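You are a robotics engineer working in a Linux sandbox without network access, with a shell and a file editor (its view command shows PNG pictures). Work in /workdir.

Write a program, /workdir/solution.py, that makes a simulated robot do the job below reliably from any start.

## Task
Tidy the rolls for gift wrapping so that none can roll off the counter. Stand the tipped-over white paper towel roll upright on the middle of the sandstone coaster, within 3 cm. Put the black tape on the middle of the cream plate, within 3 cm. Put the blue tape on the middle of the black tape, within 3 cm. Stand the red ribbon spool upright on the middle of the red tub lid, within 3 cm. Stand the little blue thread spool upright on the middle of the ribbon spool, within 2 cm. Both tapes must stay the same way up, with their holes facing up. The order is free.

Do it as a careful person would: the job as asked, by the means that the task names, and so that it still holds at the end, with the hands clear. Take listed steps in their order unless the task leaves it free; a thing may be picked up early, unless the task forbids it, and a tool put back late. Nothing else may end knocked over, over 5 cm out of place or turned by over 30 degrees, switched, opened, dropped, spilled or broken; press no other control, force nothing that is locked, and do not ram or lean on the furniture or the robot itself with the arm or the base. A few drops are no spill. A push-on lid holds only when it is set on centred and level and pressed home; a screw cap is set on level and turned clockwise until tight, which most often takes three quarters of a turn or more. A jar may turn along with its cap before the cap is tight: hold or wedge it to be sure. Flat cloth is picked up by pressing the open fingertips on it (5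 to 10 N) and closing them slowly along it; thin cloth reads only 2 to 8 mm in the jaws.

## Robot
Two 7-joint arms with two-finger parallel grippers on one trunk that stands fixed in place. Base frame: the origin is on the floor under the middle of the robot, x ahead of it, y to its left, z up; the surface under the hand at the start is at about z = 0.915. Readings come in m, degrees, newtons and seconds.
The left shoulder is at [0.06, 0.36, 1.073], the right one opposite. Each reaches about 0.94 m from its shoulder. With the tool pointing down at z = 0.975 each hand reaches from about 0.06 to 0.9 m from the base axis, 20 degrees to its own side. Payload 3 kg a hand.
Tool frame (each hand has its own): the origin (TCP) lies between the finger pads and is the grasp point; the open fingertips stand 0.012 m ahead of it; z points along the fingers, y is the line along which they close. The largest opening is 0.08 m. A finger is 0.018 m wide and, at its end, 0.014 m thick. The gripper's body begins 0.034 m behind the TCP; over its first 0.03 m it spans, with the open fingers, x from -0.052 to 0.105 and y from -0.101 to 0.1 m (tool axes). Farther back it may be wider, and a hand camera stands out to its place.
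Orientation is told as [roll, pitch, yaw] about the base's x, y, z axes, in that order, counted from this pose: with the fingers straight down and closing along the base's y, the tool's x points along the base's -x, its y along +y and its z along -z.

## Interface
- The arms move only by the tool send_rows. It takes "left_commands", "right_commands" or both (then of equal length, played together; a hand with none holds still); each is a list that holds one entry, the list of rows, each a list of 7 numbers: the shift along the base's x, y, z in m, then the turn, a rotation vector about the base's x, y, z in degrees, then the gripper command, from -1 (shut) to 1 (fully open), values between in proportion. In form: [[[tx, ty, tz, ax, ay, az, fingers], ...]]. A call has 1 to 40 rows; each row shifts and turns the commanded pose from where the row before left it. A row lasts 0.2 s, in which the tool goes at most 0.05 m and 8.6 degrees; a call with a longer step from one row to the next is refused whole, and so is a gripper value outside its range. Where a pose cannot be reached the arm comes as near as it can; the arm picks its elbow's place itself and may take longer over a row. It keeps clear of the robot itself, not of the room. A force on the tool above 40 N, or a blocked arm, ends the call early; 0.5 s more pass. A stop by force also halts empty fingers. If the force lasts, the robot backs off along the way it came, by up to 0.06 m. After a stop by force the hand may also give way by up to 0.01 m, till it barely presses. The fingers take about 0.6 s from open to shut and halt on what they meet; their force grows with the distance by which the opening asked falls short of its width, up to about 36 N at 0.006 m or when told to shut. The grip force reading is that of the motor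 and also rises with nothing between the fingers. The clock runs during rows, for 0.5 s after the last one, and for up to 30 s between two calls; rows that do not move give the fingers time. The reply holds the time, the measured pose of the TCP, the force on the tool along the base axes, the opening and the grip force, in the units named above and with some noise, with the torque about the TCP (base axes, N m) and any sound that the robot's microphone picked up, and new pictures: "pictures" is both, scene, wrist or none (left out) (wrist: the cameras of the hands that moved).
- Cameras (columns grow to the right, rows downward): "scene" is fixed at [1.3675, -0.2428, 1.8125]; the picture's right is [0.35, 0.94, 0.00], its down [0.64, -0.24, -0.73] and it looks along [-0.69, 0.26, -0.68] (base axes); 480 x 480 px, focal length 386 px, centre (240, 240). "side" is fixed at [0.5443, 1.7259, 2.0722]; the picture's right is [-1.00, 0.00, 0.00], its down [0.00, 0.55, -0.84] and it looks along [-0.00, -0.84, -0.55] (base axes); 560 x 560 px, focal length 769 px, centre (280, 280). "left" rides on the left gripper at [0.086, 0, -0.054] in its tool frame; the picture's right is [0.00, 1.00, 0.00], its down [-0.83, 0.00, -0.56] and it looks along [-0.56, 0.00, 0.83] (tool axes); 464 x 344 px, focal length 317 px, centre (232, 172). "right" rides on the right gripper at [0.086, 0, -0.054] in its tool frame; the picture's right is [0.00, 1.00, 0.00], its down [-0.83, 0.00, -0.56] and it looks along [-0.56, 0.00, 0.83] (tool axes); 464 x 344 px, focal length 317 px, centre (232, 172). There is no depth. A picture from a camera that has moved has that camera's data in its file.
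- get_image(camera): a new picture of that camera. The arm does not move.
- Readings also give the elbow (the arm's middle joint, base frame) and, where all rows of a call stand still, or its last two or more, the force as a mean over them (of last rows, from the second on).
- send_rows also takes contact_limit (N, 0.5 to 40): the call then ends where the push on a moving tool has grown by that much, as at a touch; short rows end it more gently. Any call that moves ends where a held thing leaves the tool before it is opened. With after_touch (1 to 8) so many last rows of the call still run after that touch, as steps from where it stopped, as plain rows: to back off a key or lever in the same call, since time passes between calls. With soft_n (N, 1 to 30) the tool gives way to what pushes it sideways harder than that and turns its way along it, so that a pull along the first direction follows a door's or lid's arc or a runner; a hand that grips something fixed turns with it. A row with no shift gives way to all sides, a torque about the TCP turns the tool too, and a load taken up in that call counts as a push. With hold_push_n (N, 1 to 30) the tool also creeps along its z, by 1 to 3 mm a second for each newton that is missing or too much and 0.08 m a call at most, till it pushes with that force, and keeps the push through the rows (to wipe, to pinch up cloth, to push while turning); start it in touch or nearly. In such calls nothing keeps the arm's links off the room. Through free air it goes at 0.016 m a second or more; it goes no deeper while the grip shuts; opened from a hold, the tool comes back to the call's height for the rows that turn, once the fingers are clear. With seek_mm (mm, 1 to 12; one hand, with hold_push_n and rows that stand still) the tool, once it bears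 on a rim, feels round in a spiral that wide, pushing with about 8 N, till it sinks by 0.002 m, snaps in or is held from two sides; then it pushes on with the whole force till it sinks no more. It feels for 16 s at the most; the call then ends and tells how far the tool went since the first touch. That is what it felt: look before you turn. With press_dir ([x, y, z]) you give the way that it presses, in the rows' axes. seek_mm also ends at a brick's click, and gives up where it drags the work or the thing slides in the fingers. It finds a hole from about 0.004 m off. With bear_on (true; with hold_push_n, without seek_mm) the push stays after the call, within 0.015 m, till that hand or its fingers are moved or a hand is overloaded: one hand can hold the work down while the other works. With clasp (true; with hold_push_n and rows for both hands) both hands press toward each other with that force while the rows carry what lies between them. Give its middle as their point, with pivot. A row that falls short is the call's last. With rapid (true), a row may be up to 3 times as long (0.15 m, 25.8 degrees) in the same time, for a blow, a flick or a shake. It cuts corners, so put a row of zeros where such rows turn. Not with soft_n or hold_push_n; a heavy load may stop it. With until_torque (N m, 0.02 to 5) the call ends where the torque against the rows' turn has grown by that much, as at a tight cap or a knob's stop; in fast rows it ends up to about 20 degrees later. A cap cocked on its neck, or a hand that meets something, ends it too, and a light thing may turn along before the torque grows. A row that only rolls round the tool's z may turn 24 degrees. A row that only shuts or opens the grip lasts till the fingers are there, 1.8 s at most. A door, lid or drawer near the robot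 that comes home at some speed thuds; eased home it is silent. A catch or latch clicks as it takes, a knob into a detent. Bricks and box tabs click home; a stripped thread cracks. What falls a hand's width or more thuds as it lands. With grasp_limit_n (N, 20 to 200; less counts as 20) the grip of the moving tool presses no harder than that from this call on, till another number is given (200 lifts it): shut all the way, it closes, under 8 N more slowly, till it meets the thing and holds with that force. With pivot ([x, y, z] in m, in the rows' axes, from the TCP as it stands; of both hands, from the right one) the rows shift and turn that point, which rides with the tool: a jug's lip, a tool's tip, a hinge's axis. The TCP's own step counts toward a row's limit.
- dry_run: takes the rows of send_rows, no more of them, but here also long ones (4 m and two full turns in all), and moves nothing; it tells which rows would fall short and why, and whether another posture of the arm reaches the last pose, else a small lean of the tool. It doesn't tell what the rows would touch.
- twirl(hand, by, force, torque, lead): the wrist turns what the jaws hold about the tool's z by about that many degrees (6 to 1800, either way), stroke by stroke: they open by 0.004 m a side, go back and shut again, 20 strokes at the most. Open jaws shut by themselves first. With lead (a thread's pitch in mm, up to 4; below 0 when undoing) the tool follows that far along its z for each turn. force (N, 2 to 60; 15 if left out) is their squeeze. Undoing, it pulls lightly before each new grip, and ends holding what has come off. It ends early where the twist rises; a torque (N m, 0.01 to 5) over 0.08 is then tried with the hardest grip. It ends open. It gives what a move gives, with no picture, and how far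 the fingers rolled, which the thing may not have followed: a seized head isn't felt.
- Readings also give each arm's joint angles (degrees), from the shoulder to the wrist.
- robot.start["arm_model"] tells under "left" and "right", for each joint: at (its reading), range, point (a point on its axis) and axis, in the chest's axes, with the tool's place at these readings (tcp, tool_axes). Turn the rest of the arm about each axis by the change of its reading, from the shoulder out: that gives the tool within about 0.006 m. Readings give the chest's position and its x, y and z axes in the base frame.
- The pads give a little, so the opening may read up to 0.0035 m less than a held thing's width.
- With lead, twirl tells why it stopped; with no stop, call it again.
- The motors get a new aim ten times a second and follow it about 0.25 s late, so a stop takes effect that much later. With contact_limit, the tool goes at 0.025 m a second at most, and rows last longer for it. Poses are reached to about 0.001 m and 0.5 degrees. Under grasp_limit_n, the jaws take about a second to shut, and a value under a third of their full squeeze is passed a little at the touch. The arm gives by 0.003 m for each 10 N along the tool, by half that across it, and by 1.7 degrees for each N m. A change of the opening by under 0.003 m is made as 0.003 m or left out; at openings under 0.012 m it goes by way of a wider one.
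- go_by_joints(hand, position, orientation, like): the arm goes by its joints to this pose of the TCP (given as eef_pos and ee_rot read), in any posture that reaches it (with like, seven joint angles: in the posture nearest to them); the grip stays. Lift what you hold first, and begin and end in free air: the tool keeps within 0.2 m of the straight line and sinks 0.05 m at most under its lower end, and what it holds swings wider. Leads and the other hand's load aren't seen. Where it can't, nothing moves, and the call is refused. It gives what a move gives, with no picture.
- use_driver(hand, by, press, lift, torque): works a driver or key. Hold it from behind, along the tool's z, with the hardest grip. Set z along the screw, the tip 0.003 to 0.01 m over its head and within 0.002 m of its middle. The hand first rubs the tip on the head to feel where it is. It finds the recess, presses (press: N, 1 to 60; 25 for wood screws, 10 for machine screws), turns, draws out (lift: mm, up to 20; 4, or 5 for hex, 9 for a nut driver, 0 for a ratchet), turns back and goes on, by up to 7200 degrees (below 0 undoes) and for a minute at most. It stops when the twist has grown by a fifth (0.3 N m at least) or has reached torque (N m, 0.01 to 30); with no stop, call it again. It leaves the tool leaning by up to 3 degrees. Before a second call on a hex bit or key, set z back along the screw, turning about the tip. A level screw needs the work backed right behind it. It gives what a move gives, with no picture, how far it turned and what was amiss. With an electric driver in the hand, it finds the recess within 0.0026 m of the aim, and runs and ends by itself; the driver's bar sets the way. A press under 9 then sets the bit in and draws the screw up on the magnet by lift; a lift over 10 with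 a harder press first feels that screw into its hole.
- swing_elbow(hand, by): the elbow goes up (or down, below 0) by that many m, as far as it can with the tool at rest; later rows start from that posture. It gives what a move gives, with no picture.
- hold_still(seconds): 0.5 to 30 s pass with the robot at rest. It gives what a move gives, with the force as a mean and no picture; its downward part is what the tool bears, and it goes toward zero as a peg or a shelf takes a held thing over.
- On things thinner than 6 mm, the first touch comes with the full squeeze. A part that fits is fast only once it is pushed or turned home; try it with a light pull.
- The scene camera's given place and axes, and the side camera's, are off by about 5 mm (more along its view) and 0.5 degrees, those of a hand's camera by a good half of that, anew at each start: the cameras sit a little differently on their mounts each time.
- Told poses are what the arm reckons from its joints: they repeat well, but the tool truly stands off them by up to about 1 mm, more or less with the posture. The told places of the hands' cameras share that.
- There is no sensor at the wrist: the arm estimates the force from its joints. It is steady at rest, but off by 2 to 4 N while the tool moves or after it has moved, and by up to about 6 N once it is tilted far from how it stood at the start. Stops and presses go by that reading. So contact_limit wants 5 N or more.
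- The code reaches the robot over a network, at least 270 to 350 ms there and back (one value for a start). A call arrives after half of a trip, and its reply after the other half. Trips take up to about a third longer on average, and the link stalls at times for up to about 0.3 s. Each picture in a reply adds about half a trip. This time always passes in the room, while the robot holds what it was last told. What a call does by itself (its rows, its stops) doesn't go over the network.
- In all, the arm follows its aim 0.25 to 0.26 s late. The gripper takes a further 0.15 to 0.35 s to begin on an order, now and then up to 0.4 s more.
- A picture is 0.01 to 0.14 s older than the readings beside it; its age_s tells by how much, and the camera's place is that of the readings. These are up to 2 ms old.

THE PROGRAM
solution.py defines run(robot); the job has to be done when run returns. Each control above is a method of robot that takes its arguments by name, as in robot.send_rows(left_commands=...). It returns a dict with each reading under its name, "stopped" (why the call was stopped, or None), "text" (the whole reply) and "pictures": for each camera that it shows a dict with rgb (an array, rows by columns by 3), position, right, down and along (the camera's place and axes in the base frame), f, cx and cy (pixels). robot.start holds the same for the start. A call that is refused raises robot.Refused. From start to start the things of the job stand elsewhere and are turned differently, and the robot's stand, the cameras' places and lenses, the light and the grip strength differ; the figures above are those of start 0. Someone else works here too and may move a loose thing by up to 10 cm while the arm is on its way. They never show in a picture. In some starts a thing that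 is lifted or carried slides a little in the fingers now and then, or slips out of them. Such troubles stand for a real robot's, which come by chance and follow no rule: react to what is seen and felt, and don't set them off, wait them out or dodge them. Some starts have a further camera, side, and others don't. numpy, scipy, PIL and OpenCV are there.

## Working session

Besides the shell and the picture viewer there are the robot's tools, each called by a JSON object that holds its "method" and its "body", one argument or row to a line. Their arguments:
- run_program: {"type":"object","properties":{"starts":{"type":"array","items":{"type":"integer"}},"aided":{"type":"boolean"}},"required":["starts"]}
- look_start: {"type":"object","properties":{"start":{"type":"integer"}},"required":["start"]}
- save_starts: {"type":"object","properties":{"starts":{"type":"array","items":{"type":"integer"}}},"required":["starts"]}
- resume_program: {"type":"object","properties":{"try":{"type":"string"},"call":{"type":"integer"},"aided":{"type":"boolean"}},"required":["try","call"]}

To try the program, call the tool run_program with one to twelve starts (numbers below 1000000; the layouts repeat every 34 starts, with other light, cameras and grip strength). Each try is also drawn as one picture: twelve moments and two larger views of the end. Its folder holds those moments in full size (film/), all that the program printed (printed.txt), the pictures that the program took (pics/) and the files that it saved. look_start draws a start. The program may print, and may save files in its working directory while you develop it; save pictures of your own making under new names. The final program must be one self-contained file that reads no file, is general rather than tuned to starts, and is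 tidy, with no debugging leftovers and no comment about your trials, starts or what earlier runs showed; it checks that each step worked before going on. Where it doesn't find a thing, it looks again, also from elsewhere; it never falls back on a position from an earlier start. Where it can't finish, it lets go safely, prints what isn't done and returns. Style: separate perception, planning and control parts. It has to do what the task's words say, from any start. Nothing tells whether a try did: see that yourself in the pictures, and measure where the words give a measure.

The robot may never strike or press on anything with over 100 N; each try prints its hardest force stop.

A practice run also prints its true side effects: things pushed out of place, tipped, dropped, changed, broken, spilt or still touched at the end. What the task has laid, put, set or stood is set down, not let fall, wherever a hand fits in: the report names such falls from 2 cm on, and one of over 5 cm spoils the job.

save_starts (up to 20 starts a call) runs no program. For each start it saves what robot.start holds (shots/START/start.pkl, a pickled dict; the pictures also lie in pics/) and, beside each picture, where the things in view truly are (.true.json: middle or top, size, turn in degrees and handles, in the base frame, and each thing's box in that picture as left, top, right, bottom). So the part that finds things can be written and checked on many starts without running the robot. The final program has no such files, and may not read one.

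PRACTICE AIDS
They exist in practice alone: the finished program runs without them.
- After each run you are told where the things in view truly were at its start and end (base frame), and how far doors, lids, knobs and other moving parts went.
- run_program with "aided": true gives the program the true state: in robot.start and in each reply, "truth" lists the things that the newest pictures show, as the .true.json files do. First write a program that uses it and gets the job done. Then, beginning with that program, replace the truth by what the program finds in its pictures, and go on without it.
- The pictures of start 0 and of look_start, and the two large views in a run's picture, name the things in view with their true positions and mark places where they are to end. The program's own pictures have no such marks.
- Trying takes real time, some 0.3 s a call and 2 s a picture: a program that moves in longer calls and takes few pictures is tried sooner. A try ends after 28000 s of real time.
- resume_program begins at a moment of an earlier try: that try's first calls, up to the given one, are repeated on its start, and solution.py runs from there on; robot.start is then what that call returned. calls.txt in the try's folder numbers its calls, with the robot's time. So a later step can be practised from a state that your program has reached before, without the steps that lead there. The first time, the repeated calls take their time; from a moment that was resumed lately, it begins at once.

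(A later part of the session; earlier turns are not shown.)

```bash
cd /workdir && cat src/e_arm.py src/f_plan.py
```

```text
# ======================================================================================
# Planning: the arm and the room round it
# ======================================================================================

FULL_OPENING = 0.08
CAMERA_PLACE = np.array([0.086, 0., -0.054])
CAMERA_LEAN = 34.

# Balls (x, y, z, radius) in the tool frame that cover the palm, the camera and the last links.
HAND_BALLS = np.array(
    [[0, y, z, 0.031] for y in (-0.075, -0.038, 0, 0.038, 0.075) for z in (-0.064, -0.088)]
    + [[0, y, -0.048, 0.018] for y in (-0.09, 0.09)]
    + [[0, y, -0.135, 0.03] for y in (-0.07, 0.07)]
    + [[0, 0, z, 0.048] for z in (-0.135, -0.175, -0.215, -0.26)]
    + [[0.094, 0, -0.065, 0.025], [0.055, 0, -0.085, 0.022], [-0.038, 0, -0.062, 0.022]])
# Balls (back from the wrist, sideways along its axis, radius) that cover the forearm.
FOREARM_BALLS = ((0, 0.015, 0.056), (0, -0.075, 0.056), (0.07, -0.085, 0.04), (0.12, -0.075, 0.04),
                 (0.17, -0.045, 0.052), (0.23, 0, 0.063), (0.29, 0, 0.063), (0.34, 0, 0.063))


def finger_balls(opening):
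    return np.array([[0, side * (opening / 2 + out), z, radius] for side in (-1, 1)
                     for out, z, radius in ((0.007, 0.002, 0.011), (0.013, -0.022, 0.014))])


class Arm:
    """One arm's kinematics, for many postures at once. Joint angles are in radians."""

    def __init__(self, model, chest, chest_axes):
        self.at, self.limits = np.radians(model['at']), np.radians(model['range'])
        self.points = np.array(model['point']) @ chest_axes + chest
        self.axes = unit(np.array(model['axis']) @ chest_axes)
        self.tcp = np.array(model['tcp']) @ chest_axes + chest
        self.tool = Rotation.from_matrix((np.array(model['tool_axes']) @ chest_axes).T).as_matrix()
        self.shoulder = self.points[1]
        self.mirror = np.sign(self.axes[4] @ (self.points[3] - self.points[4]))
        self.skews = np.array([np.cross(np.eye(3), axis) for axis in self.axes])

    def forward(self, q):
        """The TCP's places, the tool's axes, and a point on and the direction of each joint."""
        angles = (q - self.at)[..., None, None]
        turns = np.eye(3) + np.sin(angles) * self.skews + (1 - np.cos(angles)) * (self.skews @ self.skews)
        R, shift = np.broadcast_to(np.eye(3), turns[:, 0].shape), 0
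        points, axes = np.empty((2, len(q), 7, 3))
        for j in range(7):
            points[:, j], axes[:, j] = R @ self.points[j] + shift, R @ self.axes[j]
            R = R @ turns[:, j]
            shift = points[:, j] - R @ self.points[j]
        return R @ self.tcp + shift, R @ self.tool, points, axes

    def follow(self, q, places, turns):
        """The postures along paths of the tool, by least joint motion, and how far each misses."""
        postures, misses = [], []
        for place, axes_wanted in zip(places.swapaxes(0, 1), turns.swapaxes(0, 1)):
            for attempt in range(3):
                p, R, points, axes = self.forward(q)
                error = np.c_[place - p, 0.15 * np.cross(R, axes_wanted, axis=1).sum(axis=2)]
                if attempt < 2:
                    J = np.concatenate([np.cross(axes, p[:, None] - points), 0.3 * axes], axis=2)
                    pull = np.linalg.solve(J.swapaxes(1, 2) @ J + 1e-4 * np.eye(6), error[..., None])
                    q = q + np.clip((J @ pull)[..., 0], -0.6, 0.6)
            postures.append(q)
            misses.append(np.linalg.norm(error, axis=1))
        return np.stack(postures, axis=1), np.stack(misses, axis=1)

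    def strain(self, q):
        """The cost of postures near a joint's limit or near full stretch."""
        room = np.degrees(np.minimum(q - self.limits[:, 0], self.limits[:, 1] - q))
        room[..., 3] = np.minimum(room[..., 3], np.degrees(q[..., 3]) - 28)
        beyond = 2 - room.min(axis=-1)
        return 6 * np.sum(np.maximum(0, 1 - room / 14) ** 2, axis=-1) + (BARRED + 50 * beyond) * (beyond > 0)

    def balls(self, q, opening):
        """The centres (postures by balls by 3) and radii of balls that cover the arm and the hand."""
        p, R, points, axes = self.forward(q)
        tool = np.r_[finger_balls(opening), HAND_BALLS]
        shoulder, upper, elbow, wrist = (points[:, j] for j in (1, 2, 3, 4))
        arm = [((shoulder + upper) / 2, 0.07), (upper, 0.07)]
        arm += [(elbow + side * axes[:, 3], 0.064) for side in (-0.05, 0.05)]
        arm += [(wrist + self.mirror * (back * axes[:, 4] + side * axes[:, 5]), radius)
                for back, side, radius in FOREARM_BALLS]
        centres = np.concatenate([p[:, None] + tool[:, :3] @ R.swapaxes(1, 2),
                                  np.stack([centre for centre, _ in arm], axis=1)], axis=1)
        return centres, np.r_[tool[:, 3], [radius for _, radius in arm]]


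def distance_from(thing, points):
    """How far the points are from the thing; below zero inside it. The lid includes its tub."""
    centre, radius, half = thing.centre, thing.kind.radius, thing.kind.height / 2
    if thing.kind is LID:
        centre, radius, half = centre - UP * TUB_HEIGHT / 2, 1.2 * radius, half + TUB_HEIGHT / 2
    offsets = points - centre
    along = offsets @ thing.axis
    out = np.sqrt(np.maximum(dot(offsets, offsets) - along ** 2, 0)) - radius
    along = np.abs(along) - half
    return np.hypot(np.maximum(out, 0), np.maximum(along, 0)) + np.minimum(np.maximum(out, along), 0)


class Clutter:
    """Distances from what the relief holds."""

    def __init__(self, relief):
        self.relief, cell = relief, relief.grid.cell
        taken = np.arange(0.5, 42)[None, None] * cell < relief.heights[..., None]
        self.field = (ndimage.distance_transform_edt(~taken).astype(np.float32)
                      - ndimage.distance_transform_edt(taken).astype(np.float32) + (taken - np.float32(0.5))) * cell

    def distance(self, points):
        grid = self.relief.grid
        index = np.concatenate([grid.index(points), (points[..., 2:] - COUNTER_Z) / grid.cell - 0.5], -1)
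        return ndimage.map_coordinates(self.field, np.moveaxis(index, -1, 0), order=1, mode='nearest')

    def height(self, points):
        index = np.moveaxis(self.relief.grid.index(points), -1, 0)
        return ndimage.map_coordinates(self.relief.heights, index, order=0, mode='nearest')


def closeness(gaps, wanted, weight, least):
    """The cost of coming nearer than wanted; nearer than `least` is barred."""
    gaps = gaps.min(axis=-1)
    return weight * np.maximum(0, 1 - gaps / wanted) ** 2 + BARRED * (gaps < least)


def near_arm(points, radii, centres, sizes):
    """The cost of having balls near to those of the other arm."""
    gaps = [(np.sqrt(dot(points - centre, points - centre)) - radii).min(axis=-1) - size
            for centre, size in zip(centres, sizes)]
    return closeness(np.stack(gaps, axis=-1), 0.14, 20, 0.04)


# ======================================================================================
# Planning: grasps, set-downs, routes and viewpoints
# ======================================================================================

YAWS = [turn(UP, yaw) for yaw in range(0, 360, 15)]
USUAL_WAYS = 8.    # what two plain routes cost
LIFT = 0.05
SAG = 0.033    # how far a load can slide down in the jaws and still hang in them


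@dataclass(frozen=True, eq=False)
class Grasp:
    """A pose in which the jaws can shut on a thing, and from how far back they look at it first.

    At full `stretch` of the arm, the lift has to retrace the way in which the hand came.
    """
    pose: Pose
    cost: float
    look_from: float = 0.10
    pause_at: float = 0.045
    stretch: float = 0.

    def back(self, by):
        return backed(self.pose, by)

    def lifted(self):
        return self.pose.shifted(LIFT * (UP - self.stretch * self.pose.R[:, 2] * [1, 1, 0]))

    def following(self, before, after):
        """The same grasp on a thing that has shifted or, lying, has turned a little."""
        angle = (bearing(after.axis) - bearing(before.axis) + 90) % 180 - 90 if before.lean > 55 else 0.
        spin = turn(UP, angle)
        return replace(self, pose=Pose(after.centre + spin @ (self.pose.p - before.centre), spin @ self.pose.R))


def clear_opening(kind):
    """How wide the jaws open to come to a thing or to leave it."""
    return 0.054 if kind.core else min(FULL_OPENING, 2 * kind.radius + 0.03)


def backed(pose, by):
    return pose.shifted(-by * pose.R[:, 2])


def likeness(a, b):
    """How nearly the palm takes up the same room in two poses, from 0 to 1."""
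    first, second = (pose.to_base([[0, -0.1, -0.06], [0, 0.1, -0.06]]) for pose in (a, b))
    return max(0., 1 - min(np.linalg.norm(first - second), np.linalg.norm(first - second[::-1])) / 0.12)


def tool_axes(closing, down, tilt):
    """Axes that close along one direction and point along another, tilted to raise the camera."""
    return np.c_[np.cross(closing, down), closing, down] @ turn([0, 1, 0], tilt)


def grasps_of(thing, shoulder):
    """A tape is pinched by its wall; the spools and the roll are taken across their bodies."""
    kind = thing.kind
    axis = thing.axis * (1 if thing.axis[2] >= 0 else -1)
    if thing.lean < 55:
        a, b = across(axis)
        rays = [np.cos(angle) * a + np.sin(angle) * b for angle in np.radians(range(0, 360, 20))]
        if kind.core:
            grip = thing.centre + axis * 0.005
            return [Grasp(Pose(grip + ray * (kind.radius - 0.0095), tool_axes(side * ray, -axis, tilt)),
                          abs(tilt) / 12)
                    for ray in rays for side in (-1, 1) for tilt in (-15, 0, 20)]
        # A spool's end would catch on the pads' upper edge if it were taken less deeply.
        grip = thing.centre + axis * (kind.height / 2 - 0.022 if kind is ROLL else 0.0025)
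        return [Grasp(Pose(grip, tool_axes(ray, -axis, tilt)), abs(tilt) / 25)
                for ray in rays for tilt in (-20, -10, 0, 12, 24, 34) + (44,) * (kind is THREAD)]
    if kind.core:
        return []
    closing = unit(np.cross(axis, UP))
    down = np.cross(axis, closing)
    if kind is ROLL:
        grasps = []
        for side, tilt, along in itertools.product((-1, 1), range(-12, 13, 6), np.linspace(-0.1, 0.1, 11)):
            pose = Pose(thing.centre + along * axis - 0.006 * down, tool_axes(side * closing, down, tilt))
            stretch = ramp(gap(pose.p, shoulder), 0.78, 0.84)
            cost = abs(tilt) / 12 + (along / 0.04) ** 2 + 20 * (abs(along) > 0.09)
            grasps.append(Grasp(pose, cost, 0.17 - 0.09 * stretch, 0.06, stretch))
        return grasps
    turns = [(tool_axes(side * closing, down, tilt), along) for side in (-1, 1)
             for tilt in (-34, -28, -20, -10, 20, 35, 45) for along in (-0.006, 0, 0.006)]
    turns += [(tool_axes(side * axis, down, tilt), 0) for side in (-1, 1) for tilt in (-20, 0, 20, 35)]
    return [Grasp(Pose(thing.centre + along * axis - 0.22 * kind.radius * R[:, 2], R), abs(along) / 0.002,
                  0.10, 0.03 + kind.radius) for R, along in turns]


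def cheapest(costs, sorts, count, alike):
    """The indices of so many of the cheapest options that are not barred, few of them of one sort."""
    kept, taken = [], collections.Counter()
    for k in np.argsort(costs):
        taken[sorts[k]] += 1
        if costs[k] < BARRED and taken[sorts[k]] <= alike:
            kept.append(k)
    return kept[:count]


def rested_on(pose, load, seat, axis=None):
    """The pose in which the load rests on the seat, with its axis turned the shortest way.

    Unless an axis is given, the load stands or lies, whichever it is nearer to.
    """
    now = pose.R @ load.axis
    if axis is None:
        axis = unit(now * (UP if load.out_of_tool(pose).lean < 55 else 1 - UP))
    lever = np.cross(now, axis)
    R = turn(unit(lever), np.degrees(np.arctan2(np.linalg.norm(lever), now @ axis))) @ pose.R
    return Pose(seat + UP * replace(load, axis=axis).half_height - R @ load.centre, R)


def set_downs(pose, load, seat, as_it_is=False):
    """The poses in which a load can be let go: upright, or else lying if it lies in the jaws."""
    axes = [None] if as_it_is or load.out_of_tool(pose).lean < 55 else [UP, -UP]
    options = [rested_on(pose, load, seat, axis) for axis in axes]
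    return [Pose(seat + spin @ (option.p - seat), spin @ option.R)
            for option in options if option.R[2, 2] < 0.25 for spin in YAWS]


def ways_between(start, goal, laden):
    """Paths that rise, pass a waypoint between start and goal, and come down again."""
    shift, swing = start.step_to(goal)
    angle, aside = np.linalg.norm(swing), np.cross(UP, unit(shift * [1, 1, 0]))
    turned = [angle / 2] + ([angle / 2 - 180] + [0.] * laden) * int(angle > 50)
    late = 1 - 0.2 / (gap(start.p, goal.p) + 1e-6)
    parts = (0.5, late) if laden and shift[2] > 0.03 and late > 0.55 else (0.5,)
    low, high = sorted((start.p[2], goal.p[2]))
    paths = []
    for floor, rise, detour, by, part in itertools.product(
            (low, high), (0., 0.04, 0.09, 0.15, 0.22, 0.3), (0., -0.1, 0.1, -0.22, 0.22), turned, parts):
        level = floor + rise
        first, last = (pose.at_height(max(level, pose.p[2])) for pose in (start, goal))
        middle = start.p + part * shift + detour * aside
        middle[2] = level if laden else (first.p[2] + last.p[2]) / 2
        firsts = [first] + [start.shifted(UP * 0.03)] * int(laden and level > start.p[2] + 0.08)
        paths += [[start, first, Pose(middle, turn(unit(swing), by) @ start.R), last, goal] for first in firsts]
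    return paths


def surface(load):
    """Points on a held thing, in the tool frame."""
    rims = load.rims(count=8)
    parts = np.linspace(0, 1, 2 + int(load.kind.height / 0.06))
    return np.concatenate([rims[:8] + part * (rims[8:] - rims[:8]) for part in parts])


def along_paths(paths, steps):
    """Places and tool axes along paths (equally long lists of poses), so many for each leg."""
    P = np.array([[pose.p for pose in path] for path in paths])
    R = np.array([[pose.R for pose in path] for path in paths])
    places, turns = [], []
    for leg, count in enumerate(steps):
        swing = Rotation.from_matrix(R[:, leg + 1] @ R[:, leg].swapaxes(1, 2)).as_rotvec()
        for part in np.arange(1, count + 1) / count:
            places.append(P[:, leg] + part * (P[:, leg + 1] - P[:, leg]))
            turns.append(Rotation.from_rotvec(part * swing).as_matrix() @ R[:, leg])
    return np.stack(places, axis=1), np.stack(turns, axis=1)


@dataclass(frozen=True, eq=False)
class Plan:
    """How one hand takes a thing and where it lets go of it."""
    cost: float
    hand: str
    grasp: Grasp
    release: Pose


class Planner:
    """Chooses among ways to move by playing them through on the arms' models."""

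    def __init__(self, rig, clutter, things):
        self.rig, self.clutter, self.things = rig, clutter, things
        self.failed_grasps = []

    def crowding(self, hand, points, radii, ignore=()):
        """The cost of having these balls (any shape by balls by 3) near to anything."""
        room = self.clutter.distance(points) - radii
        cost = closeness(room, 0.035, 6, -0.022) + 3000 * np.clip(0.006 - room.min(axis=-1), 0, 0.03)
        cost += closeness(points[..., 2] - COUNTER_Z - radii, 0.012, 1, -0.001)
        gaps = [(distance_from(thing, points) - radii).min(axis=-1)
                for thing in [*self.things.values(), self.rig.held(other(hand))]
                if thing and thing.kind not in ignore]
        cost += closeness(np.stack(gaps, axis=-1), 0.025, 5, -0.002) if gaps else 0
        return cost + near_arm(points, radii, *self.rig.balls(other(hand)))

    def danger_below(self, points, goal):
        """How bad it would be if a load slipped here: over clutter, other things or the edge."""
        danger = (self.clutter.height(points) > 0.03) + 2 * ramp(self.clutter.relief.front - points[..., 0], -0.02, 0.02)
        for thing in self.things.values():
            if gap(thing.centre, goal) > thing.kind.radius:
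                danger += distance_from(thing, points * [1, 1, 0] + UP * thing.centre[2]) < 0.01
        return danger

    def floor_under(self, thing):
        """The height of the highest seat under the thing's middle."""
        return max([COUNTER_Z] + [base.seat[2] for base in self.things.values()
                                  if base.kind is not thing.kind and gap(base.centre, thing.centre) < base.kind.radius])

    def posture_cost(self, hand, q, opening, ignore=()):
        """The cost of the arm's being in these postures (any shape by 7)."""
        arm, flat = self.rig.arms[hand], q.reshape(-1, 7)
        parts = [self.crowding(hand, *arm.balls(part, opening), ignore)
                 for part in np.array_split(flat, len(flat) // 1500 + 1)]
        return np.concatenate(parts).reshape(q.shape[:-1]) + arm.strain(q)

    def reach(self, hand, q, paths, steps, checked, opening, ignore=()):
        """The end postures of paths, and their cost by the last `checked` steps.

        The way there is left to `route`, which may also turn the wrist the other way round.
        """
        arm = self.rig.arms[hand]
        start = np.broadcast_to(q, (len(paths), 7))
        postures, misses = arm.follow(start, *along_paths(paths, steps))
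        low, high = arm.limits[6]
        rolled = postures[:, -checked:].copy()
        rolled[..., 6] -= 2 * np.pi * np.round((rolled[:, -1:, 6] - (low + high) / 2) / (2 * np.pi))
        postures[..., 6] = (low + high) / 2
        cost = (np.minimum(0.5 * arm.strain(postures).max(axis=1), 25)
                + BARRED * (misses[:, -checked:].max(axis=1) > 0.003)
                + 0.4 * np.linalg.norm(rolled[:, -1] - start, axis=1))
        hopeful = cost < max(BARRED / 2, cost.min() + 1)
        cost[hopeful] += self.posture_cost(hand, rolled[hopeful], opening, ignore).max(axis=1)
        cost[~hopeful] += BARRED
        return rolled, cost

    def route(self, hand, goal, opening, load=None, start=None, q=None):
        """The cheapest way to a pose: (cost, waypoints, end posture). A load is carried low."""
        start = start or self.rig.pose(hand)
        q = self.rig.posture(hand) if q is None else q
        paths, ignore = ways_between(start, goal, bool(load)), (load.kind,) if load else ()
        places, turns = along_paths([[start] + path for path in paths], (1, 3, 9, 9, 3))
        postures, misses = self.rig.arms[hand].follow(np.tile(q, (len(paths), 1)), places, turns)
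        costs = self.posture_cost(hand, postures, opening, ignore) + BARRED * (misses > 0.006)
        lengths = np.linalg.norm(np.diff(places, axis=1), axis=2)
        total = 2 * lengths.sum(axis=1) + 0.3 * np.linalg.norm(np.diff(postures, axis=1), axis=2).sum(axis=1)
        if load:
            points = places[:, :, None] + surface(load) @ turns.swapaxes(2, 3)
            costs += self.crowding(hand, points, 0.003, ignore)
            costs += np.minimum(self.crowding(hand, points - SAG * UP, 0, ignore), 30)
            danger = self.danger_below(points, goal.to_base(load.centre))
            fall = points[..., 2].min(axis=2) - COUNTER_Z + 0.15 * (danger.max(axis=2) + danger.mean(axis=2))
            total += 40 * np.sum(fall[:, 1:] * (lengths + 0.005), axis=1)
        # Where the hand is now cannot be helped: at first, only what gets worse counts.
        costs = np.maximum(costs - costs[:, :1] * np.interp(np.arange(costs.shape[1]), (7, 9), (1, 0)), 0)
        total += costs.max(axis=1) + costs.mean(axis=1)
        best = np.argmin(total)
        return total[best], paths[best][1:], postures[best, -1]

    def retreat(self, hand, by):
        """Where an empty hand can draw back to by about this much, or None."""
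        pose = self.rig.pose(hand)
        inward = unit(self.rig.arms[hand].shoulder - pose.p)
        goals = [backed(pose, by), backed(pose, by / 2).shifted(UP * by), pose.shifted(UP * by),
                 pose.shifted((UP / 2 + inward) * by)]
        _, costs = self.reach(hand, self.rig.posture(hand), [[pose, goal] for goal in goals], (2,), 2,
                              self.rig.opening(hand))
        return goals[np.argmin(costs + [0, 2, 4, 3])] if costs.min() < BARRED else None

    def releases(self, hand, grips, seat, opening, as_it_is):
        """For (pose, posture, load) in `grips`, rows of (cost, index of the grip, release)."""
        options = [(index, release) for index, (pose, _, load) in enumerate(grips)
                   for release in set_downs(pose, load, seat, as_it_is)]
        if not options:
            return []
        paths = [[grips[index][0], release.shifted(UP * LIFT), release, backed(release, 0.08)]
                 for index, release in options]
        starts = np.array([grips[index][1] for index, _ in options])
        _, costs = self.reach(hand, starts, paths, (8, 1, 2), 4, opening, (grips[0][2].kind,))
        return [(cost, *option) for cost, option in zip(costs, options)]

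    def best_release(self, hand, seat, as_it_is=False):
        """Where to let go of what the hand holds: (cost, release, waypoints to just above it)."""
        load = self.rig.loads[hand]
        options = self.releases(hand, [(self.rig.pose(hand), self.rig.posture(hand), load)], seat,
                                clear_opening(load.kind), as_it_is)
        tried = [(2 * BARRED, None, None)]
        for cost, _, release in sorted(options, key=lambda option: option[0])[:5]:
            way_cost, way, _ = self.route(hand, release.shifted(UP * LIFT), self.rig.opening(hand), load)
            tried.append((cost + way_cost, release, way))
        return min(tried, key=lambda option: option[0])

    def transfer(self, thing, seat, as_it_is=False):
        """The best plan for taking a thing and standing it on the seat, or None."""
        options = []
        for hand in HANDS:
            grasps = grasps_of(thing, self.rig.arms[hand].shoulder)
            if not grasps:
                return None
            start, opening = self.rig.pose(hand), clear_opening(thing.kind)
            paths = [[start, grasp.back(grasp.look_from), grasp.back(grasp.pause_at), grasp.pose,
                      grasp.lifted()] for grasp in grasps]
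            postures, costs = self.reach(hand, self.rig.posture(hand), paths, (10, 1, 1, 1), 4, opening, (thing.kind,))
            costs += [grasp.cost + 80 * sum(likeness(grasp.pose, pose) for pose in self.failed_grasps)
                      for grasp in grasps]
            loads = [thing.into_tool(grasp.pose) for grasp in grasps]
            holds = [tuple(np.round(np.r_[load.centre, load.axis], 3)) for load in loads]
            kept = cheapest(costs, holds, 60, 9)
            grips = [(paths[k][-1], postures[k, -1], loads[k]) for k in kept]
            for cost, index, release in self.releases(hand, grips, seat, opening, as_it_is):
                k = kept[index]
                top_heavy = max(0., seat[2] + thing.kind.height / 2 - release.p[2]) / 0.01
                options.append(Plan(cost + costs[k] + top_heavy, hand, grasps[k], release))
        best, least = None, BARRED
        for k in cheapest([plan.cost for plan in options], [plan.grasp for plan in options], 10, 2):
            plan = options[k]
            if plan.cost + USUAL_WAYS < least and (cost := plan.cost + self.ways_cost(plan, thing)) < least:
                best, least = replace(plan, cost=cost), cost
        return best

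    def ways_cost(self, plan, thing):
        """The cost of a plan's two routes: to the thing, and with it to its place."""
        grasp, hand = plan.grasp, plan.hand
        above, raised = grasp.back(grasp.look_from), grasp.lifted()
        cost, _, q = self.route(hand, above, clear_opening(thing.kind))
        postures, _ = self.rig.arms[hand].follow(q[None], *along_paths([[above, grasp.pose, raised]], (3, 1)))
        return cost + self.route(hand, plan.release.shifted(UP * LIFT), 2 * thing.kind.radius * (not thing.kind.core),
                                 thing.into_tool(grasp.pose), raised, postures[0, -1])[0]

    def viewpoint(self, hand, target, seen_from=()):
        """A pose from which this hand's camera sees the target, or None.

        It leaves the other hand room to draw back, and keeps away from places tried before.
        """
        poses = []
        for x, y, z in itertools.product(np.arange(0.28, 0.9, 0.12), np.arange(-0.16, 0.72, 0.12), (1.36, 1.48)):
            eye = np.array([x, SIDE[hand] * y, z])
            ray = unit(target.centre - eye)
            for roll in range(0, 360, 60):
                R = tool_axes(turn(ray, roll) @ unit(np.cross(UP, ray) + [0, 1e-6, 0]), ray, CAMERA_LEAN)
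                if R[2, 2] < -0.75 and np.linalg.norm(target.centre - eye) < 0.9:
                    poses.append(Pose(eye - R @ CAMERA_PLACE, R))
        if not poses:
            return None
        start = self.rig.pose(hand)
        ends, cost = self.reach(hand, self.rig.posture(hand), [[start, pose] for pose in poses], (10,), 1, FULL_OPENING)
        eyes = np.array([pose.to_base(CAMERA_PLACE) for pose in poses])
        rims = target.rims(count=6)
        sight = rims + np.linspace(0.12, 0.9, 16)[:, None, None] * (eyes[:, None, None] - rims)
        hidden = self.clutter.distance(sight) < -0.01
        centres, sizes = self.rig.balls(other(hand))
        cost += near_arm(*self.rig.arms[hand].balls(ends[:, 0], FULL_OPENING),
                         centres - 0.1 * self.rig.pose(other(hand)).R[:, 2], sizes)
        for centre, size in zip(centres, sizes):
            hidden |= dot(sight - centre, sight - centre) < size ** 2
        distances = np.linalg.norm(eyes - target.centre, axis=1)
        slants = np.linalg.norm((eyes - target.centre)[:, :2], axis=1) / distances
        cost += 25 * hidden.any(axis=1).mean(axis=1) + 15 * distances + 20 * np.maximum(0, 0.35 - slants)
        for origin in seen_from:
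            cost += 80 * np.maximum(0, 0.3 - np.linalg.norm(eyes - origin, axis=1))
        return next((poses[k] for k in np.argsort(cost)[:4]
                     if cost[k] < BARRED and self.route(hand, poses[k], FULL_OPENING)[0] < BARRED), None)

    def free_spots(self, kind, near):
        """A few places on the open counter where a thing can be stood for a while, best first."""
        relief = self.clutter.relief
        inland = ndimage.distance_transform_edt(ndimage.binary_closing(relief.counter)) * relief.grid.cell
        spots = relief.grid.place(np.argwhere(inland > kind.radius + 0.02))
        spots = np.c_[spots, np.full(len(spots), COUNTER_Z)]
        gaps = [distance_from(thing, spots + 0.02 * UP) for thing in self.things.values() if thing.kind is not kind]
        room = np.min(gaps + [self.clutter.distance(spots + 0.02 * UP) - 0.03], axis=0) - kind.radius
        cost = (np.linalg.norm(spots - near, axis=1) + 4 * np.maximum(0, 0.08 - room)
                + 2 * np.maximum(0, spots[:, 0] - 0.65) + BARRED * (room < 0.02))
        chosen = []
        while len(chosen) < 3 and len(cost) and cost.min() < BARRED:
            chosen.append(spots[np.argmin(cost)])
            cost[np.linalg.norm(spots - chosen[-1], axis=1) < 0.12] = BARRED
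        return chosen
```

```bash
cd /workdir && cat rp.py dev.py build.sh ed.py t_v.py; ls; ls tries 2>/dev/null | tail -20
```

```text
"""Offline helpers on logged runs: rebuild the program's state at a logged perception or planning call."""
import pickle,glob,numpy as np,cv2,sys,warnings
from viz import save,tile
import sol as S
from sol import *
import os
NEW=os.environ.get('NEW')
np.set_printoptions(precision=3,suppress=True,linewidth=200)
warnings.filterwarnings('ignore',message='Gimbal')
KINDS={k.name:k for k in (ROLL,COASTER,BLACK_TAPE,BLUE_TAPE,PLATE,RIBBON,THREAD,LID)}
TN={ROLL:'paper towel roll',COASTER:'sandstone coaster',BLACK_TAPE:'duct tape',BLUE_TAPE:'masking tape',PLATE:'side plate',RIBBON:'ribbon spool',THREAD:'thread spool',LID:'food tub lid'}
def ang(p): return Rotation.from_matrix(p.R @ TOOL_DOWN).as_euler('xyz', degrees=True)
class Run:
    class Refused(Exception): pass
    def __init__(s,run,st):
        s.d=f'runs/{run}_start{st}'; s.L=[]
        with open(s.d+'/log.pkl','rb') as f:
            while True:
                try: s.L.append(pickle.load(f))
                except EOFError: break
        s.calls={e[0]:e for e in s.L if e[1] not in('state','setup')}
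        s.states=[e for e in s.L if e[1]=='state']
        s.start=s.reply(0); s.job=Job(s); j=s.job
        su=[e[3] for e in s.L if e[1]=='setup']
        if su:
            su=su[0]; j.cameras.mounts,j.cameras.counter=su['mounts'],su['counter']
            R=Relief.__new__(Relief); vars(R).update(su['relief']); R.grid=Grid(0.01); s.relief=R
            if NEW and os.path.exists(s.d+'/relief.pkl'): vars(R).update(pickle.load(open(s.d+'/relief.pkl','rb')))
    def planner(s):
        if not s.job.planner: s.job.planner=Planner(s.job.rig,Clutter(s.relief),s.job.things)
        return s.job.planner
    def reply(s,n):
        r=dict(s.calls[n][3]); P={}
        for c,p in r.get('pictures',{}).items():
            im=cv2.imdecode(p['rgb'],1)
            P[c]=dict(p,rgb=np.ascontiguousarray(im[...,::-1]))
        r['pictures']=P; return r
    def at(s,n):
        while n not in s.calls or s.calls[n][1]=='get_image': n-=1
        s.job.rig.reading=s.calls[n][3]
    def truth(s,n):
        T={}
        for k in range(n+1):
            tr=s.calls[k][3].get('truth') if k in s.calls else None
            tr=tr['things'] if isinstance(tr,dict) else tr
            for t in tr or []: T[t['name']]=t
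        return T
    def get_image(s,camera): return s.reply(s._n)
    def shot(s,n,raw=False):
        s.at(n); s._n=n; c=s.calls[n][2]['camera']
        sh=s.job.cameras.raw(c) if raw else s.job.cameras.take_one(c); sh.n=n; return sh
    def un(s,x):
        if isinstance(x,list): return [s.un(y) for y in x]
        if isinstance(x,tuple) and x and isinstance(x[0],str):
            if x[0]=='K': return KINDS[x[1]]
            if x[0]=='T': return Thing(KINDS[x[1]],*x[2:])
            if x[0]=='S': return s.shot(x[1])
            if x[0]=='P': return Pose(*x[1:])
        return x
    def load(s,e):
        n,_,name,st=e; j=s.job
        args=s.un(st['args']); kw={k:s.un(v) for k,v in st['kw'].items()}; s.at(n)
        j.things.clear(); j.things.update({t.kind:t for t in s.un(st['things'])})
        j.rig.loads={h:s.un(l) for h,l in st['loads'].items()}
        return args,kw
    def state(s,n,name,k=0):
        return s.load([e for e in s.states if e[0]==n and e[2]==name][k])
def overlay(sh,things=(),mask=True):
    im=sh.rgb.copy()
    if mask: im[sh.usable==0]=im[sh.usable==0]//4*3+np.uint8([60,0,0])
    for t,col in zip(things,[(0,255,0),(255,0,255),(0,255,255),(255,255,0)]*3):
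        if t:
          for p in sh.project(t.rims(count=24)): cv2.circle(im,tuple(np.clip(p,-999,999).astype(int).tolist()),1,col,-1)
    return im


# ---- development logging ----
import pickle as _pk, time as _time, traceback as _tb, resource as _rs, warnings as _w
_w.filterwarnings('ignore',message='Gimbal')
_F=open('log.txt','w',buffering=1)
_TN={ROLL:'paper towel roll',COASTER:'sandstone coaster',BLACK_TAPE:'duct tape',BLUE_TAPE:'masking tape',PLATE:'side plate',RIBBON:'ribbon spool',THREAD:'thread spool',LID:'food tub lid'}
_TRUE={}; _NOW=[0.,0]
np.set_printoptions(precision=1,suppress=True,linewidth=220)
def _say(*a): print('%6.1f'%_NOW[0],*a,file=_F)
def _dump(*x):
    with open('log.pkl','ab') as f: _pk.dump(x,f)
def _ang(p): return Rotation.from_matrix(p.R @ TOOL_DOWN).as_euler('xyz', degrees=True)
def _v(x,k=1000): return '('+' '.join('%.0f'%(k*y) for y in x)+')'
class _Robot:
    def __init__(s,r): s._r=r; s.start=r.start; s.Refused=r.Refused; s.n=0; s.note('start',{},r.start)
    def note(s,name,k,r):
        _NOW[:]=r.get('time_s',_NOW[0]),s.n
        tr=r.get('truth'); tr=tr['things'] if isinstance(tr,dict) else tr
        for t in tr or []: _TRUE[t['name']]=t
        q=dict(r); q.pop('text',None)
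        q['pictures']={c:dict(p,rgb=cv2.imencode('.jpg',p['rgb'][...,::-1],[1,92])[1]) for c,p in r.get('pictures',{}).items()}
        _dump(s.n,name,k,q)
    def __getattr__(s,name):
        def call(**k):
            s.n+=1
            try: r=getattr(s._r,name)(**k)
            except s.Refused as e: _say('  #%d REFUSED'%s.n,name,e); raise
            s.note(name,k,r)
            if name!='get_image':
                hs=[h for h in HANDS if h+'_commands' in k] or [k.get('hand') or 'left']
                h=hs[0]
                _say('  #%d'%s.n,name[:4],''.join(x[0] for x in hs),len(k.get(h+'_commands',[[]])[0]),_v(r[h+'_eef_pos']),_v(r[h+'_ee_rot'],1),'q',_v(r[h+'_joint angles'],1),'F',_v(r[h+'_force'],1),'w %.1f/%.0f'%(r[h+'_grip_width']*1000,r[h+'_grasp_force']),(r['stopped'] or '')[:70],*[l for l in r.get('text','').split('\n') if 'sound' in l.lower()])
            return r
        return call
def _d(x):
    if isinstance(x,Kind): return x.name
    if isinstance(x,Step): return x.kind.name
    if isinstance(x,Thing):
        t=_TRUE.get(_TN[x.kind]); e=' err%s t%s'%(_v(x.centre-t['centre']),t.get('tilt')) if t else ''
        return '<%s %s l%.0f b%.0f q%.2f w%.2f%s>'%(x.kind.name,_v(x.centre),x.lean,bearing(x.axis),x.quality,x.weight,e)
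    if isinstance(x,Plan): return '<plan %.0f %s g%s%s r%s%s>'%(x.cost,x.hand,_v(x.grasp.pose.p),_v(_ang(x.grasp.pose),1),_v(x.release.p),_v(_ang(x.release),1))
    if isinstance(x,Pose): return '<%s%s>'%(_v(x.p),_v(_ang(x),1))
    if isinstance(x,Shot): return x.camera[:2]+str(x.n)
    if isinstance(x,(list,tuple)): return '['+' '.join(_d(y) for y in x[:4])+']'
    if isinstance(x,np.ndarray): return _v(np.degrees(x),1) if x.shape==(7,) else _v(x)
    if isinstance(x,float): return '%.2f'%x
    return str(x)[:30] if isinstance(x,(str,bool,int,type(None))) else ''
def _plain(x):
    if isinstance(x,Kind): return ('K',x.name)
    if isinstance(x,Thing): return ('T',x.kind.name,x.centre,x.axis,x.spin,x.quality,x.weight)
    if isinstance(x,Shot): return ('S',x.n)
    if isinstance(x,Pose): return ('P',x.p,x.R)
    if isinstance(x,(list,tuple)): return [_plain(y) for y in x]
    return x
_JOB=[]
def _wrap(cls,name,pre=False):
    f=getattr(cls,name)
    def g(self,*a,**k):
        if pre: name=='rest' or _say(name,*map(_d,a))
        else:
            j=_JOB[0]; _dump(_NOW[1],'state',name,dict(args=_plain(a),kw={q:_plain(v) for q,v in k.items()},things=_plain(list(j.things.values())),loads={h:_plain(l) for h,l in j.rig.loads.items()}))
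        t=_time.process_time()
        try: r=f(self,*a,**k)
        except Setback as e:
            if not hasattr(e,'said'): _say('SETBACK in',name,e); e.said=1
            raise
        except Exception as e:
            if not hasattr(e,'said'): _say('EXC',_tb.format_exc()); e.said=1
            raise
        if not pre:
            shown=r.out_of_tool(self.rig.pose(a[0])) if name=='in_hand' and r else r
            if name=='best_release': shown=r[:2]; a=a[:1]
            _say(' ',name,*[_d(x) if not isinstance(x,Thing) else x.kind.name for x in a[:2]],'->',_d(shown),'%.1fs'%(_time.process_time()-t))
        return r
    setattr(cls,name,g)
for _n in ('attempt','pick','line_up','set_down','put_aside','lower_anywhere','let_go','find_again','inspect','move_aside','survey','rest','give_up_load'): _wrap(Job,_n,True)
for _n in ('find','track','in_hand','look_closely'): _wrap(Scene,_n)
for _n in ('transfer','best_release','viewpoint'): _wrap(Planner,_n)
def _patch():
    raw,init,survey=Cameras.raw,Job.__init__,Job.survey
    def r(self,c):
        s=raw(self,c); s.n=_NOW[1]; return s
    def i(self,robot): init(self,robot); _JOB[:]=[self]
    def sv(self):
        survey(self); R=self.planner.clutter.relief
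        _dump(_NOW[1],'setup','',dict(mounts=self.cameras.mounts,counter=self.cameras.counter,relief={k:v for k,v in vars(R).items() if k!='grid'}))
    Cameras.raw,Job.__init__,Job.survey=r,i,sv
_patch()
_run=run
def run(robot):
    try: _run(_Robot(robot))
    except Exception: _say(_tb.format_exc()); raise
    finally: _say('end; MB',_rs.getrusage(0).ru_maxrss//1024,'cpu',_time.process_time())
cat src/[a-z]_*.py > sol.py
if [ "$1" = dev ]; then cat sol.py dev.py > solution.py; fi
if [ "$1" = final ]; then cp sol.py solution.py; fi
def sub(f,old,new,cnt=1):
    s=open(f).read(); assert s.count(old)>=1,(f,old); open(f,'w').write(s.replace(old,new) if cnt==0 else s.replace(old,new,cnt))
def between(f,a,b,new):
    s=open(f).read(); i=s.index(a); j=s.index(b,i) if b else len(s); open(f,'w').write(s[:i]+new+s[j:])
from rp import *
ims=[]
def tru(r,n,kind):
    T=r.truth(n)[TN[kind]]
    return Thing(kind,np.array(T['centre']),heading(T['yaw']+90) if T.get('tilt',0)>55 else UP.copy())
def show(r,n,name,kind,k=0,cols=None,ground=None):
    a,_=r.state(n,name,k); shots=r.job.scene.clear_view(a[1],kind); t=tru(r,n,kind)
    print(kind.name,'true',judged(t,shots,ground).quality,judged(t,shots,ground).weight,[(s.camera,np.round(np.ravel(Guesses(kind,t.centre[None],t.axis[None],np.zeros(1),ground).contrast(s,min(.003,kind.radius/9),48)),2)) for s in shots])
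    return shots,t
r=Run('012',47); shots,t=show(r,182,'find',THREAD,ground='white')
f=Thing(THREAD,np.array([.883,.457,1.034]))
for s in shots: ims.append(overlay(s,[t,f]))
s=shots[0]; ims.append(np.dstack([s.colours['white'],s.colours['white'],s.colours['blue']]))
r=Run('012',41)
shots,t=show(r,29,'track',BLACK_TAPE); ims.append(overlay(shots[0],[t]))
shots,t=show(r,31,'track',BLACK_TAPE); ims.append(overlay(shots[0],[t])); ims.append(np.dstack([shots[0].colours['black']]*3))
r=Run('012',46)
shots,t=show(r,155,'track',ROLL); f=replace(t,centre=np.array([.719,-.402,.95]))
print([(s.camera,np.round(np.ravel(Guesses(ROLL,f.centre[None],f.axis[None],np.zeros(1)).contrast(s,.003,48)),2)) for s in shots])
for s in shots: ims.append(overlay(s,[t,f])[:400,:464])
save('v.png',tile(ims,3))
base.py
build.sh
dev.py
ed.py
kin0.py
o0.txt
o1.txt
pics
rp.py
runs
shots
sol.py
solution.py
src
start0
sv.py
t1.py
t_all.py
t_all2.py
t_cal.py
t_cal2.py
t_carve.py
t_cls.py
t_col.py
t_det.py
t_dist.py
t_inhand.py
t_lid.py
t_ly2.py
t_lying.py
t_near.py
t_plan.py
t_rel.py
t_rel2.py
t_roll.py
t_route.py
t_slip.py
t_stick.py
t_v.py
truth.py
v.png
v0.png
v1.png
v_a.png
viz.py
```

```bash
cd /workdir && grep -n "" runs/012_start47/log.txt | sed -n '/let_go.*thread/,$p' | cut -c1-220 | head -24; echo; grep -v "^ *[0-9.]*   #" runs/012_start41/log.txt | sed -n 10,32p | cut -c1-220; echo; grep -v "^ *[0-9.]*   #" runs/012_start46/log.txt | sed -n '/attempt paper/,$p' | cut -c1-220 | head -30; python t_v.py
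```

```text
194: 354.4 let_go left <thread spool (840 404 1074) l0 b-104 q1.00 w0.85 err(0 -1 0) t0>
195: 355.9   #177 send l 1 (840 405 1077) (0 34 135) q (12 36 -29 77 53 60 102) F (1 3 2) w 58.8/0 
196: 357.1   #178 send l 1 (835 410 1088) (0 34 135) q (12 35 -29 77 52 61 102) F (2 3 0) w 58.8/0 
197: 358.8   #179 send l 4 (816 429 1126) (0 34 135) q (12 31 -31 78 50 64 103) F (3 1 -1) w 58.8/0 
198: 360.2   #180 send l 3 (793 453 1176) (0 34 135) q (11 26 -32 78 47 68 104) F (3 3 0) w 58.8/0 
199: 360.2   find thread spool [le181 ri182] -> <thread spool (883 457 1034) l0 b0 q0.64 w0.46 err(43 52 -40) t0> 0.5s
200: 360.2 attempt ribbon spool
201: 360.2 find_again ribbon spool
202: 360.2   viewpoint left ribbon spool -> <(770 381 1280)(-19 23 97)> 0.2s
203: 364.0   #183 send l 6 (771 382 1279) (-18 22 97) q (16 20 -30 71 34 75 85) F (1 2 1) w 58.8/0 
204: 364.0   viewpoint left ribbon spool -> <(610 556 1313)(-40 4 20)> 0.3s
205: 368.2   #185 send l 12 (610 555 1314) (-40 4 20) q (-9 14 -31 72 46 109 -8) F (1 2 1) w 58.8/0 
206: 368.2   find ribbon spool [le184 le186] -> <ribbon spool (841 403 1038) l0 b0 q0.96 w1.51 err(-1 -1 0) t0> 0.4s
207: 368.2   look_closely ribbon spool [le184 le186] -> None 0.0s
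208: 368.2 attempt thread spool
209: 373.8   #187 send r 18 (400 -519 1360) (-0 10 -0) q (-6 -20 -12 94 -8 115 -19) F (-0 -1 -1) w 54.3/0 
210: 374.9   #188 swin r 0 (400 -519 1360) (-0 10 -0) q (-6 -20 -12 94 -8 115 -19) F (-0 -2 -1) w 54.3/0 
211: 377.5   #189 send l 8 (400 520 1360) (-0 10 -0) q (5 -21 -20 94 -10 115 -17) F (1 0 -2) w 58.8/0 
212: 378.6   #190 swin l 0 (400 520 1360) (-0 10 0) q (5 -21 -20 94 -10 115 -17) F (2 1 -2) w 58.8/0 
213: 378.6   transfer thread spool (841 403 1058) -> None 0.1s
214: 378.6 move_aside <thread spool (883 457 1034) l0 b0 q0.64 w0.46 err(43 52 -40) t0> (862 430 1036)
215: 378.6   transfer thread spool (650 430 915) -> None 0.1s
216: 378.6   transfer thread spool (650 560 915) -> None 0.1s
217: 378.6   transfer thread spool (610 310 915) -> None 0.1s

  36.8 attempt black tape
  36.8   transfer black tape (381 97 922) -> <plan 15 left g(300 -125 944)(0 0 -110) r(337 77 951)(0 0 -65)> 4.9s
  36.8 pick left black tape 
  63.7   track black tape [le29] -> <black tape (345 -142 939) l0 b0 q0.67 w0.51 err(-0 -1 0) t0> 0.0s
  65.8   track black tape [le31] -> None 0.1s
  65.8   track black tape [le32] -> None 0.0s
  68.2 SETBACK in pick the black tape is not where it was
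  68.2 attempt black tape
  68.2 find_again black tape
  68.2   viewpoint right black tape -> <(330 -378 1297)(31 12 31)> 0.2s
  70.6   viewpoint right black tape -> <(558 -312 1301)(-34 10 -164)> 0.2s
  77.5   find black tape [ri35 ri37] -> <black tape (344 -141 939) l0 b0 q0.73 w0.93 err(-1 -0 0) t0> 0.0s
  77.5   look_closely black tape [ri35 ri37] -> None 0.0s
  92.4   transfer black tape (381 97 922) -> <plan 15 left g(299 -125 944)(0 0 -110) r(337 77 951)(0 0 -65)> 3.7s
  92.4 pick left black tape 
 101.0   track black tape [le43] -> <black tape (345 -142 939) l0 b0 q0.66 w0.50 err(-0 -1 0) t0> 0.0s
 103.1   track black tape [le45] -> None 0.0s
 103.1   track black tape [le46] -> None 0.0s
 105.4 SETBACK in pick the black tape is not where it was
 105.4 attempt black tape
 105.4 find_again black tape
 105.4   viewpoint right black tape -> <(330 -378 1297)(31 12 30)> 0.1s
 107.6   viewpoint right black tape -> <(573 -373 1323)(0 -11 135)> 0.2s

 267.0 attempt paper towel roll
 279.6   transfer paper towel roll (565 -188 922) -> <plan 13 right g(782 -418 956)(0 0 166) r(561 -193 1102)(46 -90 0)> 9.1s
 279.6 pick right paper towel roll 
 294.5   track paper towel roll [ri149 sc150 si151] -> <paper towel roll (821 -426 950) l90 b167 q0.72 w0.68 err(2 2 -1) t90> 0.4s
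 300.0   track paper towel roll [ri153 sc154 si155] -> <paper towel roll (719 -402 950) l90 b166 q0.73 w0.48 err(-100 26 -1) t90> 0.4s
 300.0   track paper towel roll [ri156 sc157 si158] -> <paper towel roll (719 -403 950) l90 b166 q0.73 w0.50 err(-100 25 -1) t90> 0.4s
 305.8 SETBACK in pick the paper towel roll is not where it was
 305.8 attempt paper towel roll
 312.9   transfer paper towel roll (565 -188 922) -> <plan 17 right g(797 -422 956)(0 0 -14) r(562 -194 1142)(61 -90 0)> 14.6s
 312.9 pick right paper towel roll 
 330.9   track paper towel roll [ri163 sc164 si165] -> <paper towel roll (822 -427 950) l90 b166 q0.84 w0.85 err(3 1 -1) t90> 0.4s
 330.9   track paper towel roll [ri166 sc167 si168] -> <paper towel roll (822 -427 950) l90 b166 q0.84 w0.86 err(3 1 -1) t90> 0.5s
 336.7 SETBACK in pick the paper towel roll is not where it was
 336.7 attempt paper towel roll
 342.1   transfer paper towel roll (565 -188 922) -> <plan 13 right g(783 -417 956)(0 0 166) r(561 -193 1102)(46 -90 0)> 11.0s
 342.1 pick right paper towel roll 
 359.0   track paper towel roll [ri173 sc174 si175] -> <paper towel roll (822 -427 950) l90 b167 q0.68 w0.64 err(3 1 -1) t90> 0.5s
 364.5   track paper towel roll [ri177 sc178 si179] -> <paper towel roll (822 -427 950) l90 b166 q0.71 w0.37 err(3 1 -1) t90> 0.5s
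 375.2 line_up right coaster
 375.2   best_release right -> [5.92 <(560 -192 1102)(-90 -90 136)>] 6.8s
 388.6   viewpoint left coaster -> <(468 -54 1286)(-24 18 7)> 0.2s
 393.0   in_hand right [le186 ri187 sc188 si189] -> None 0.2s
 393.0   track coaster [le190 ri191 sc192 si193] -> <coaster (564 -189 918) l0 b0 q0.83 w1.57 err(0 -1 0) t0> 0.0s
 400.8   track coaster [le195 ri196 sc197 si198] -> <coaster (564 -189 918) l0 b0 q0.80 w1.19 err(0 -1 0) t0> 0.0s
 400.8 set_down right (565 -188 922)
 405.7 let_go right <paper towel roll (565 -188 1062) l0 b-92 q0.71 w0.37 err(1 1 0) t180>
 411.4   find paper towel roll [le204 ri205] -> <paper towel roll (563 -188 1062) l0 b0 q0.93 w0.84 err(-1 1 0) t180> 0.2s
 411.4 inspect
 425.3   viewpoint left blue tape -> <(330 145 1291)(-0 10 -48)> 0.2s
 429.2   track plate [le211 sc212 si213] -> <plate (391 77 924) l0 b0 q0.88 w0.95 err(-0 -0 0) t0> 0.0s
thread spool true 0.4407525389624604 0.3167001587822231 [('left', array([0.18, 1.  ])), ('right', array([0.44, 1.  ]))]
black tape true 0.7009441169545105 0.5459125559573896 [('left', array([0.7 , 0.98]))]
black tape true 0.34811957367084334 0.14753530461910877 [('left', array([0.35, 0.55]))]
paper towel roll true 0.7109710063763217 0.40890750812912835 [('right', array([0.71, 0.51])), ('scene', array([0.09, 0.84])), ('side', array([0.2 , 0.66]))]
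[('right', array([0.73, 0.51])), ('scene', array([0.06, 0.87])), ('side', array([0.32, 0.39]))]
```

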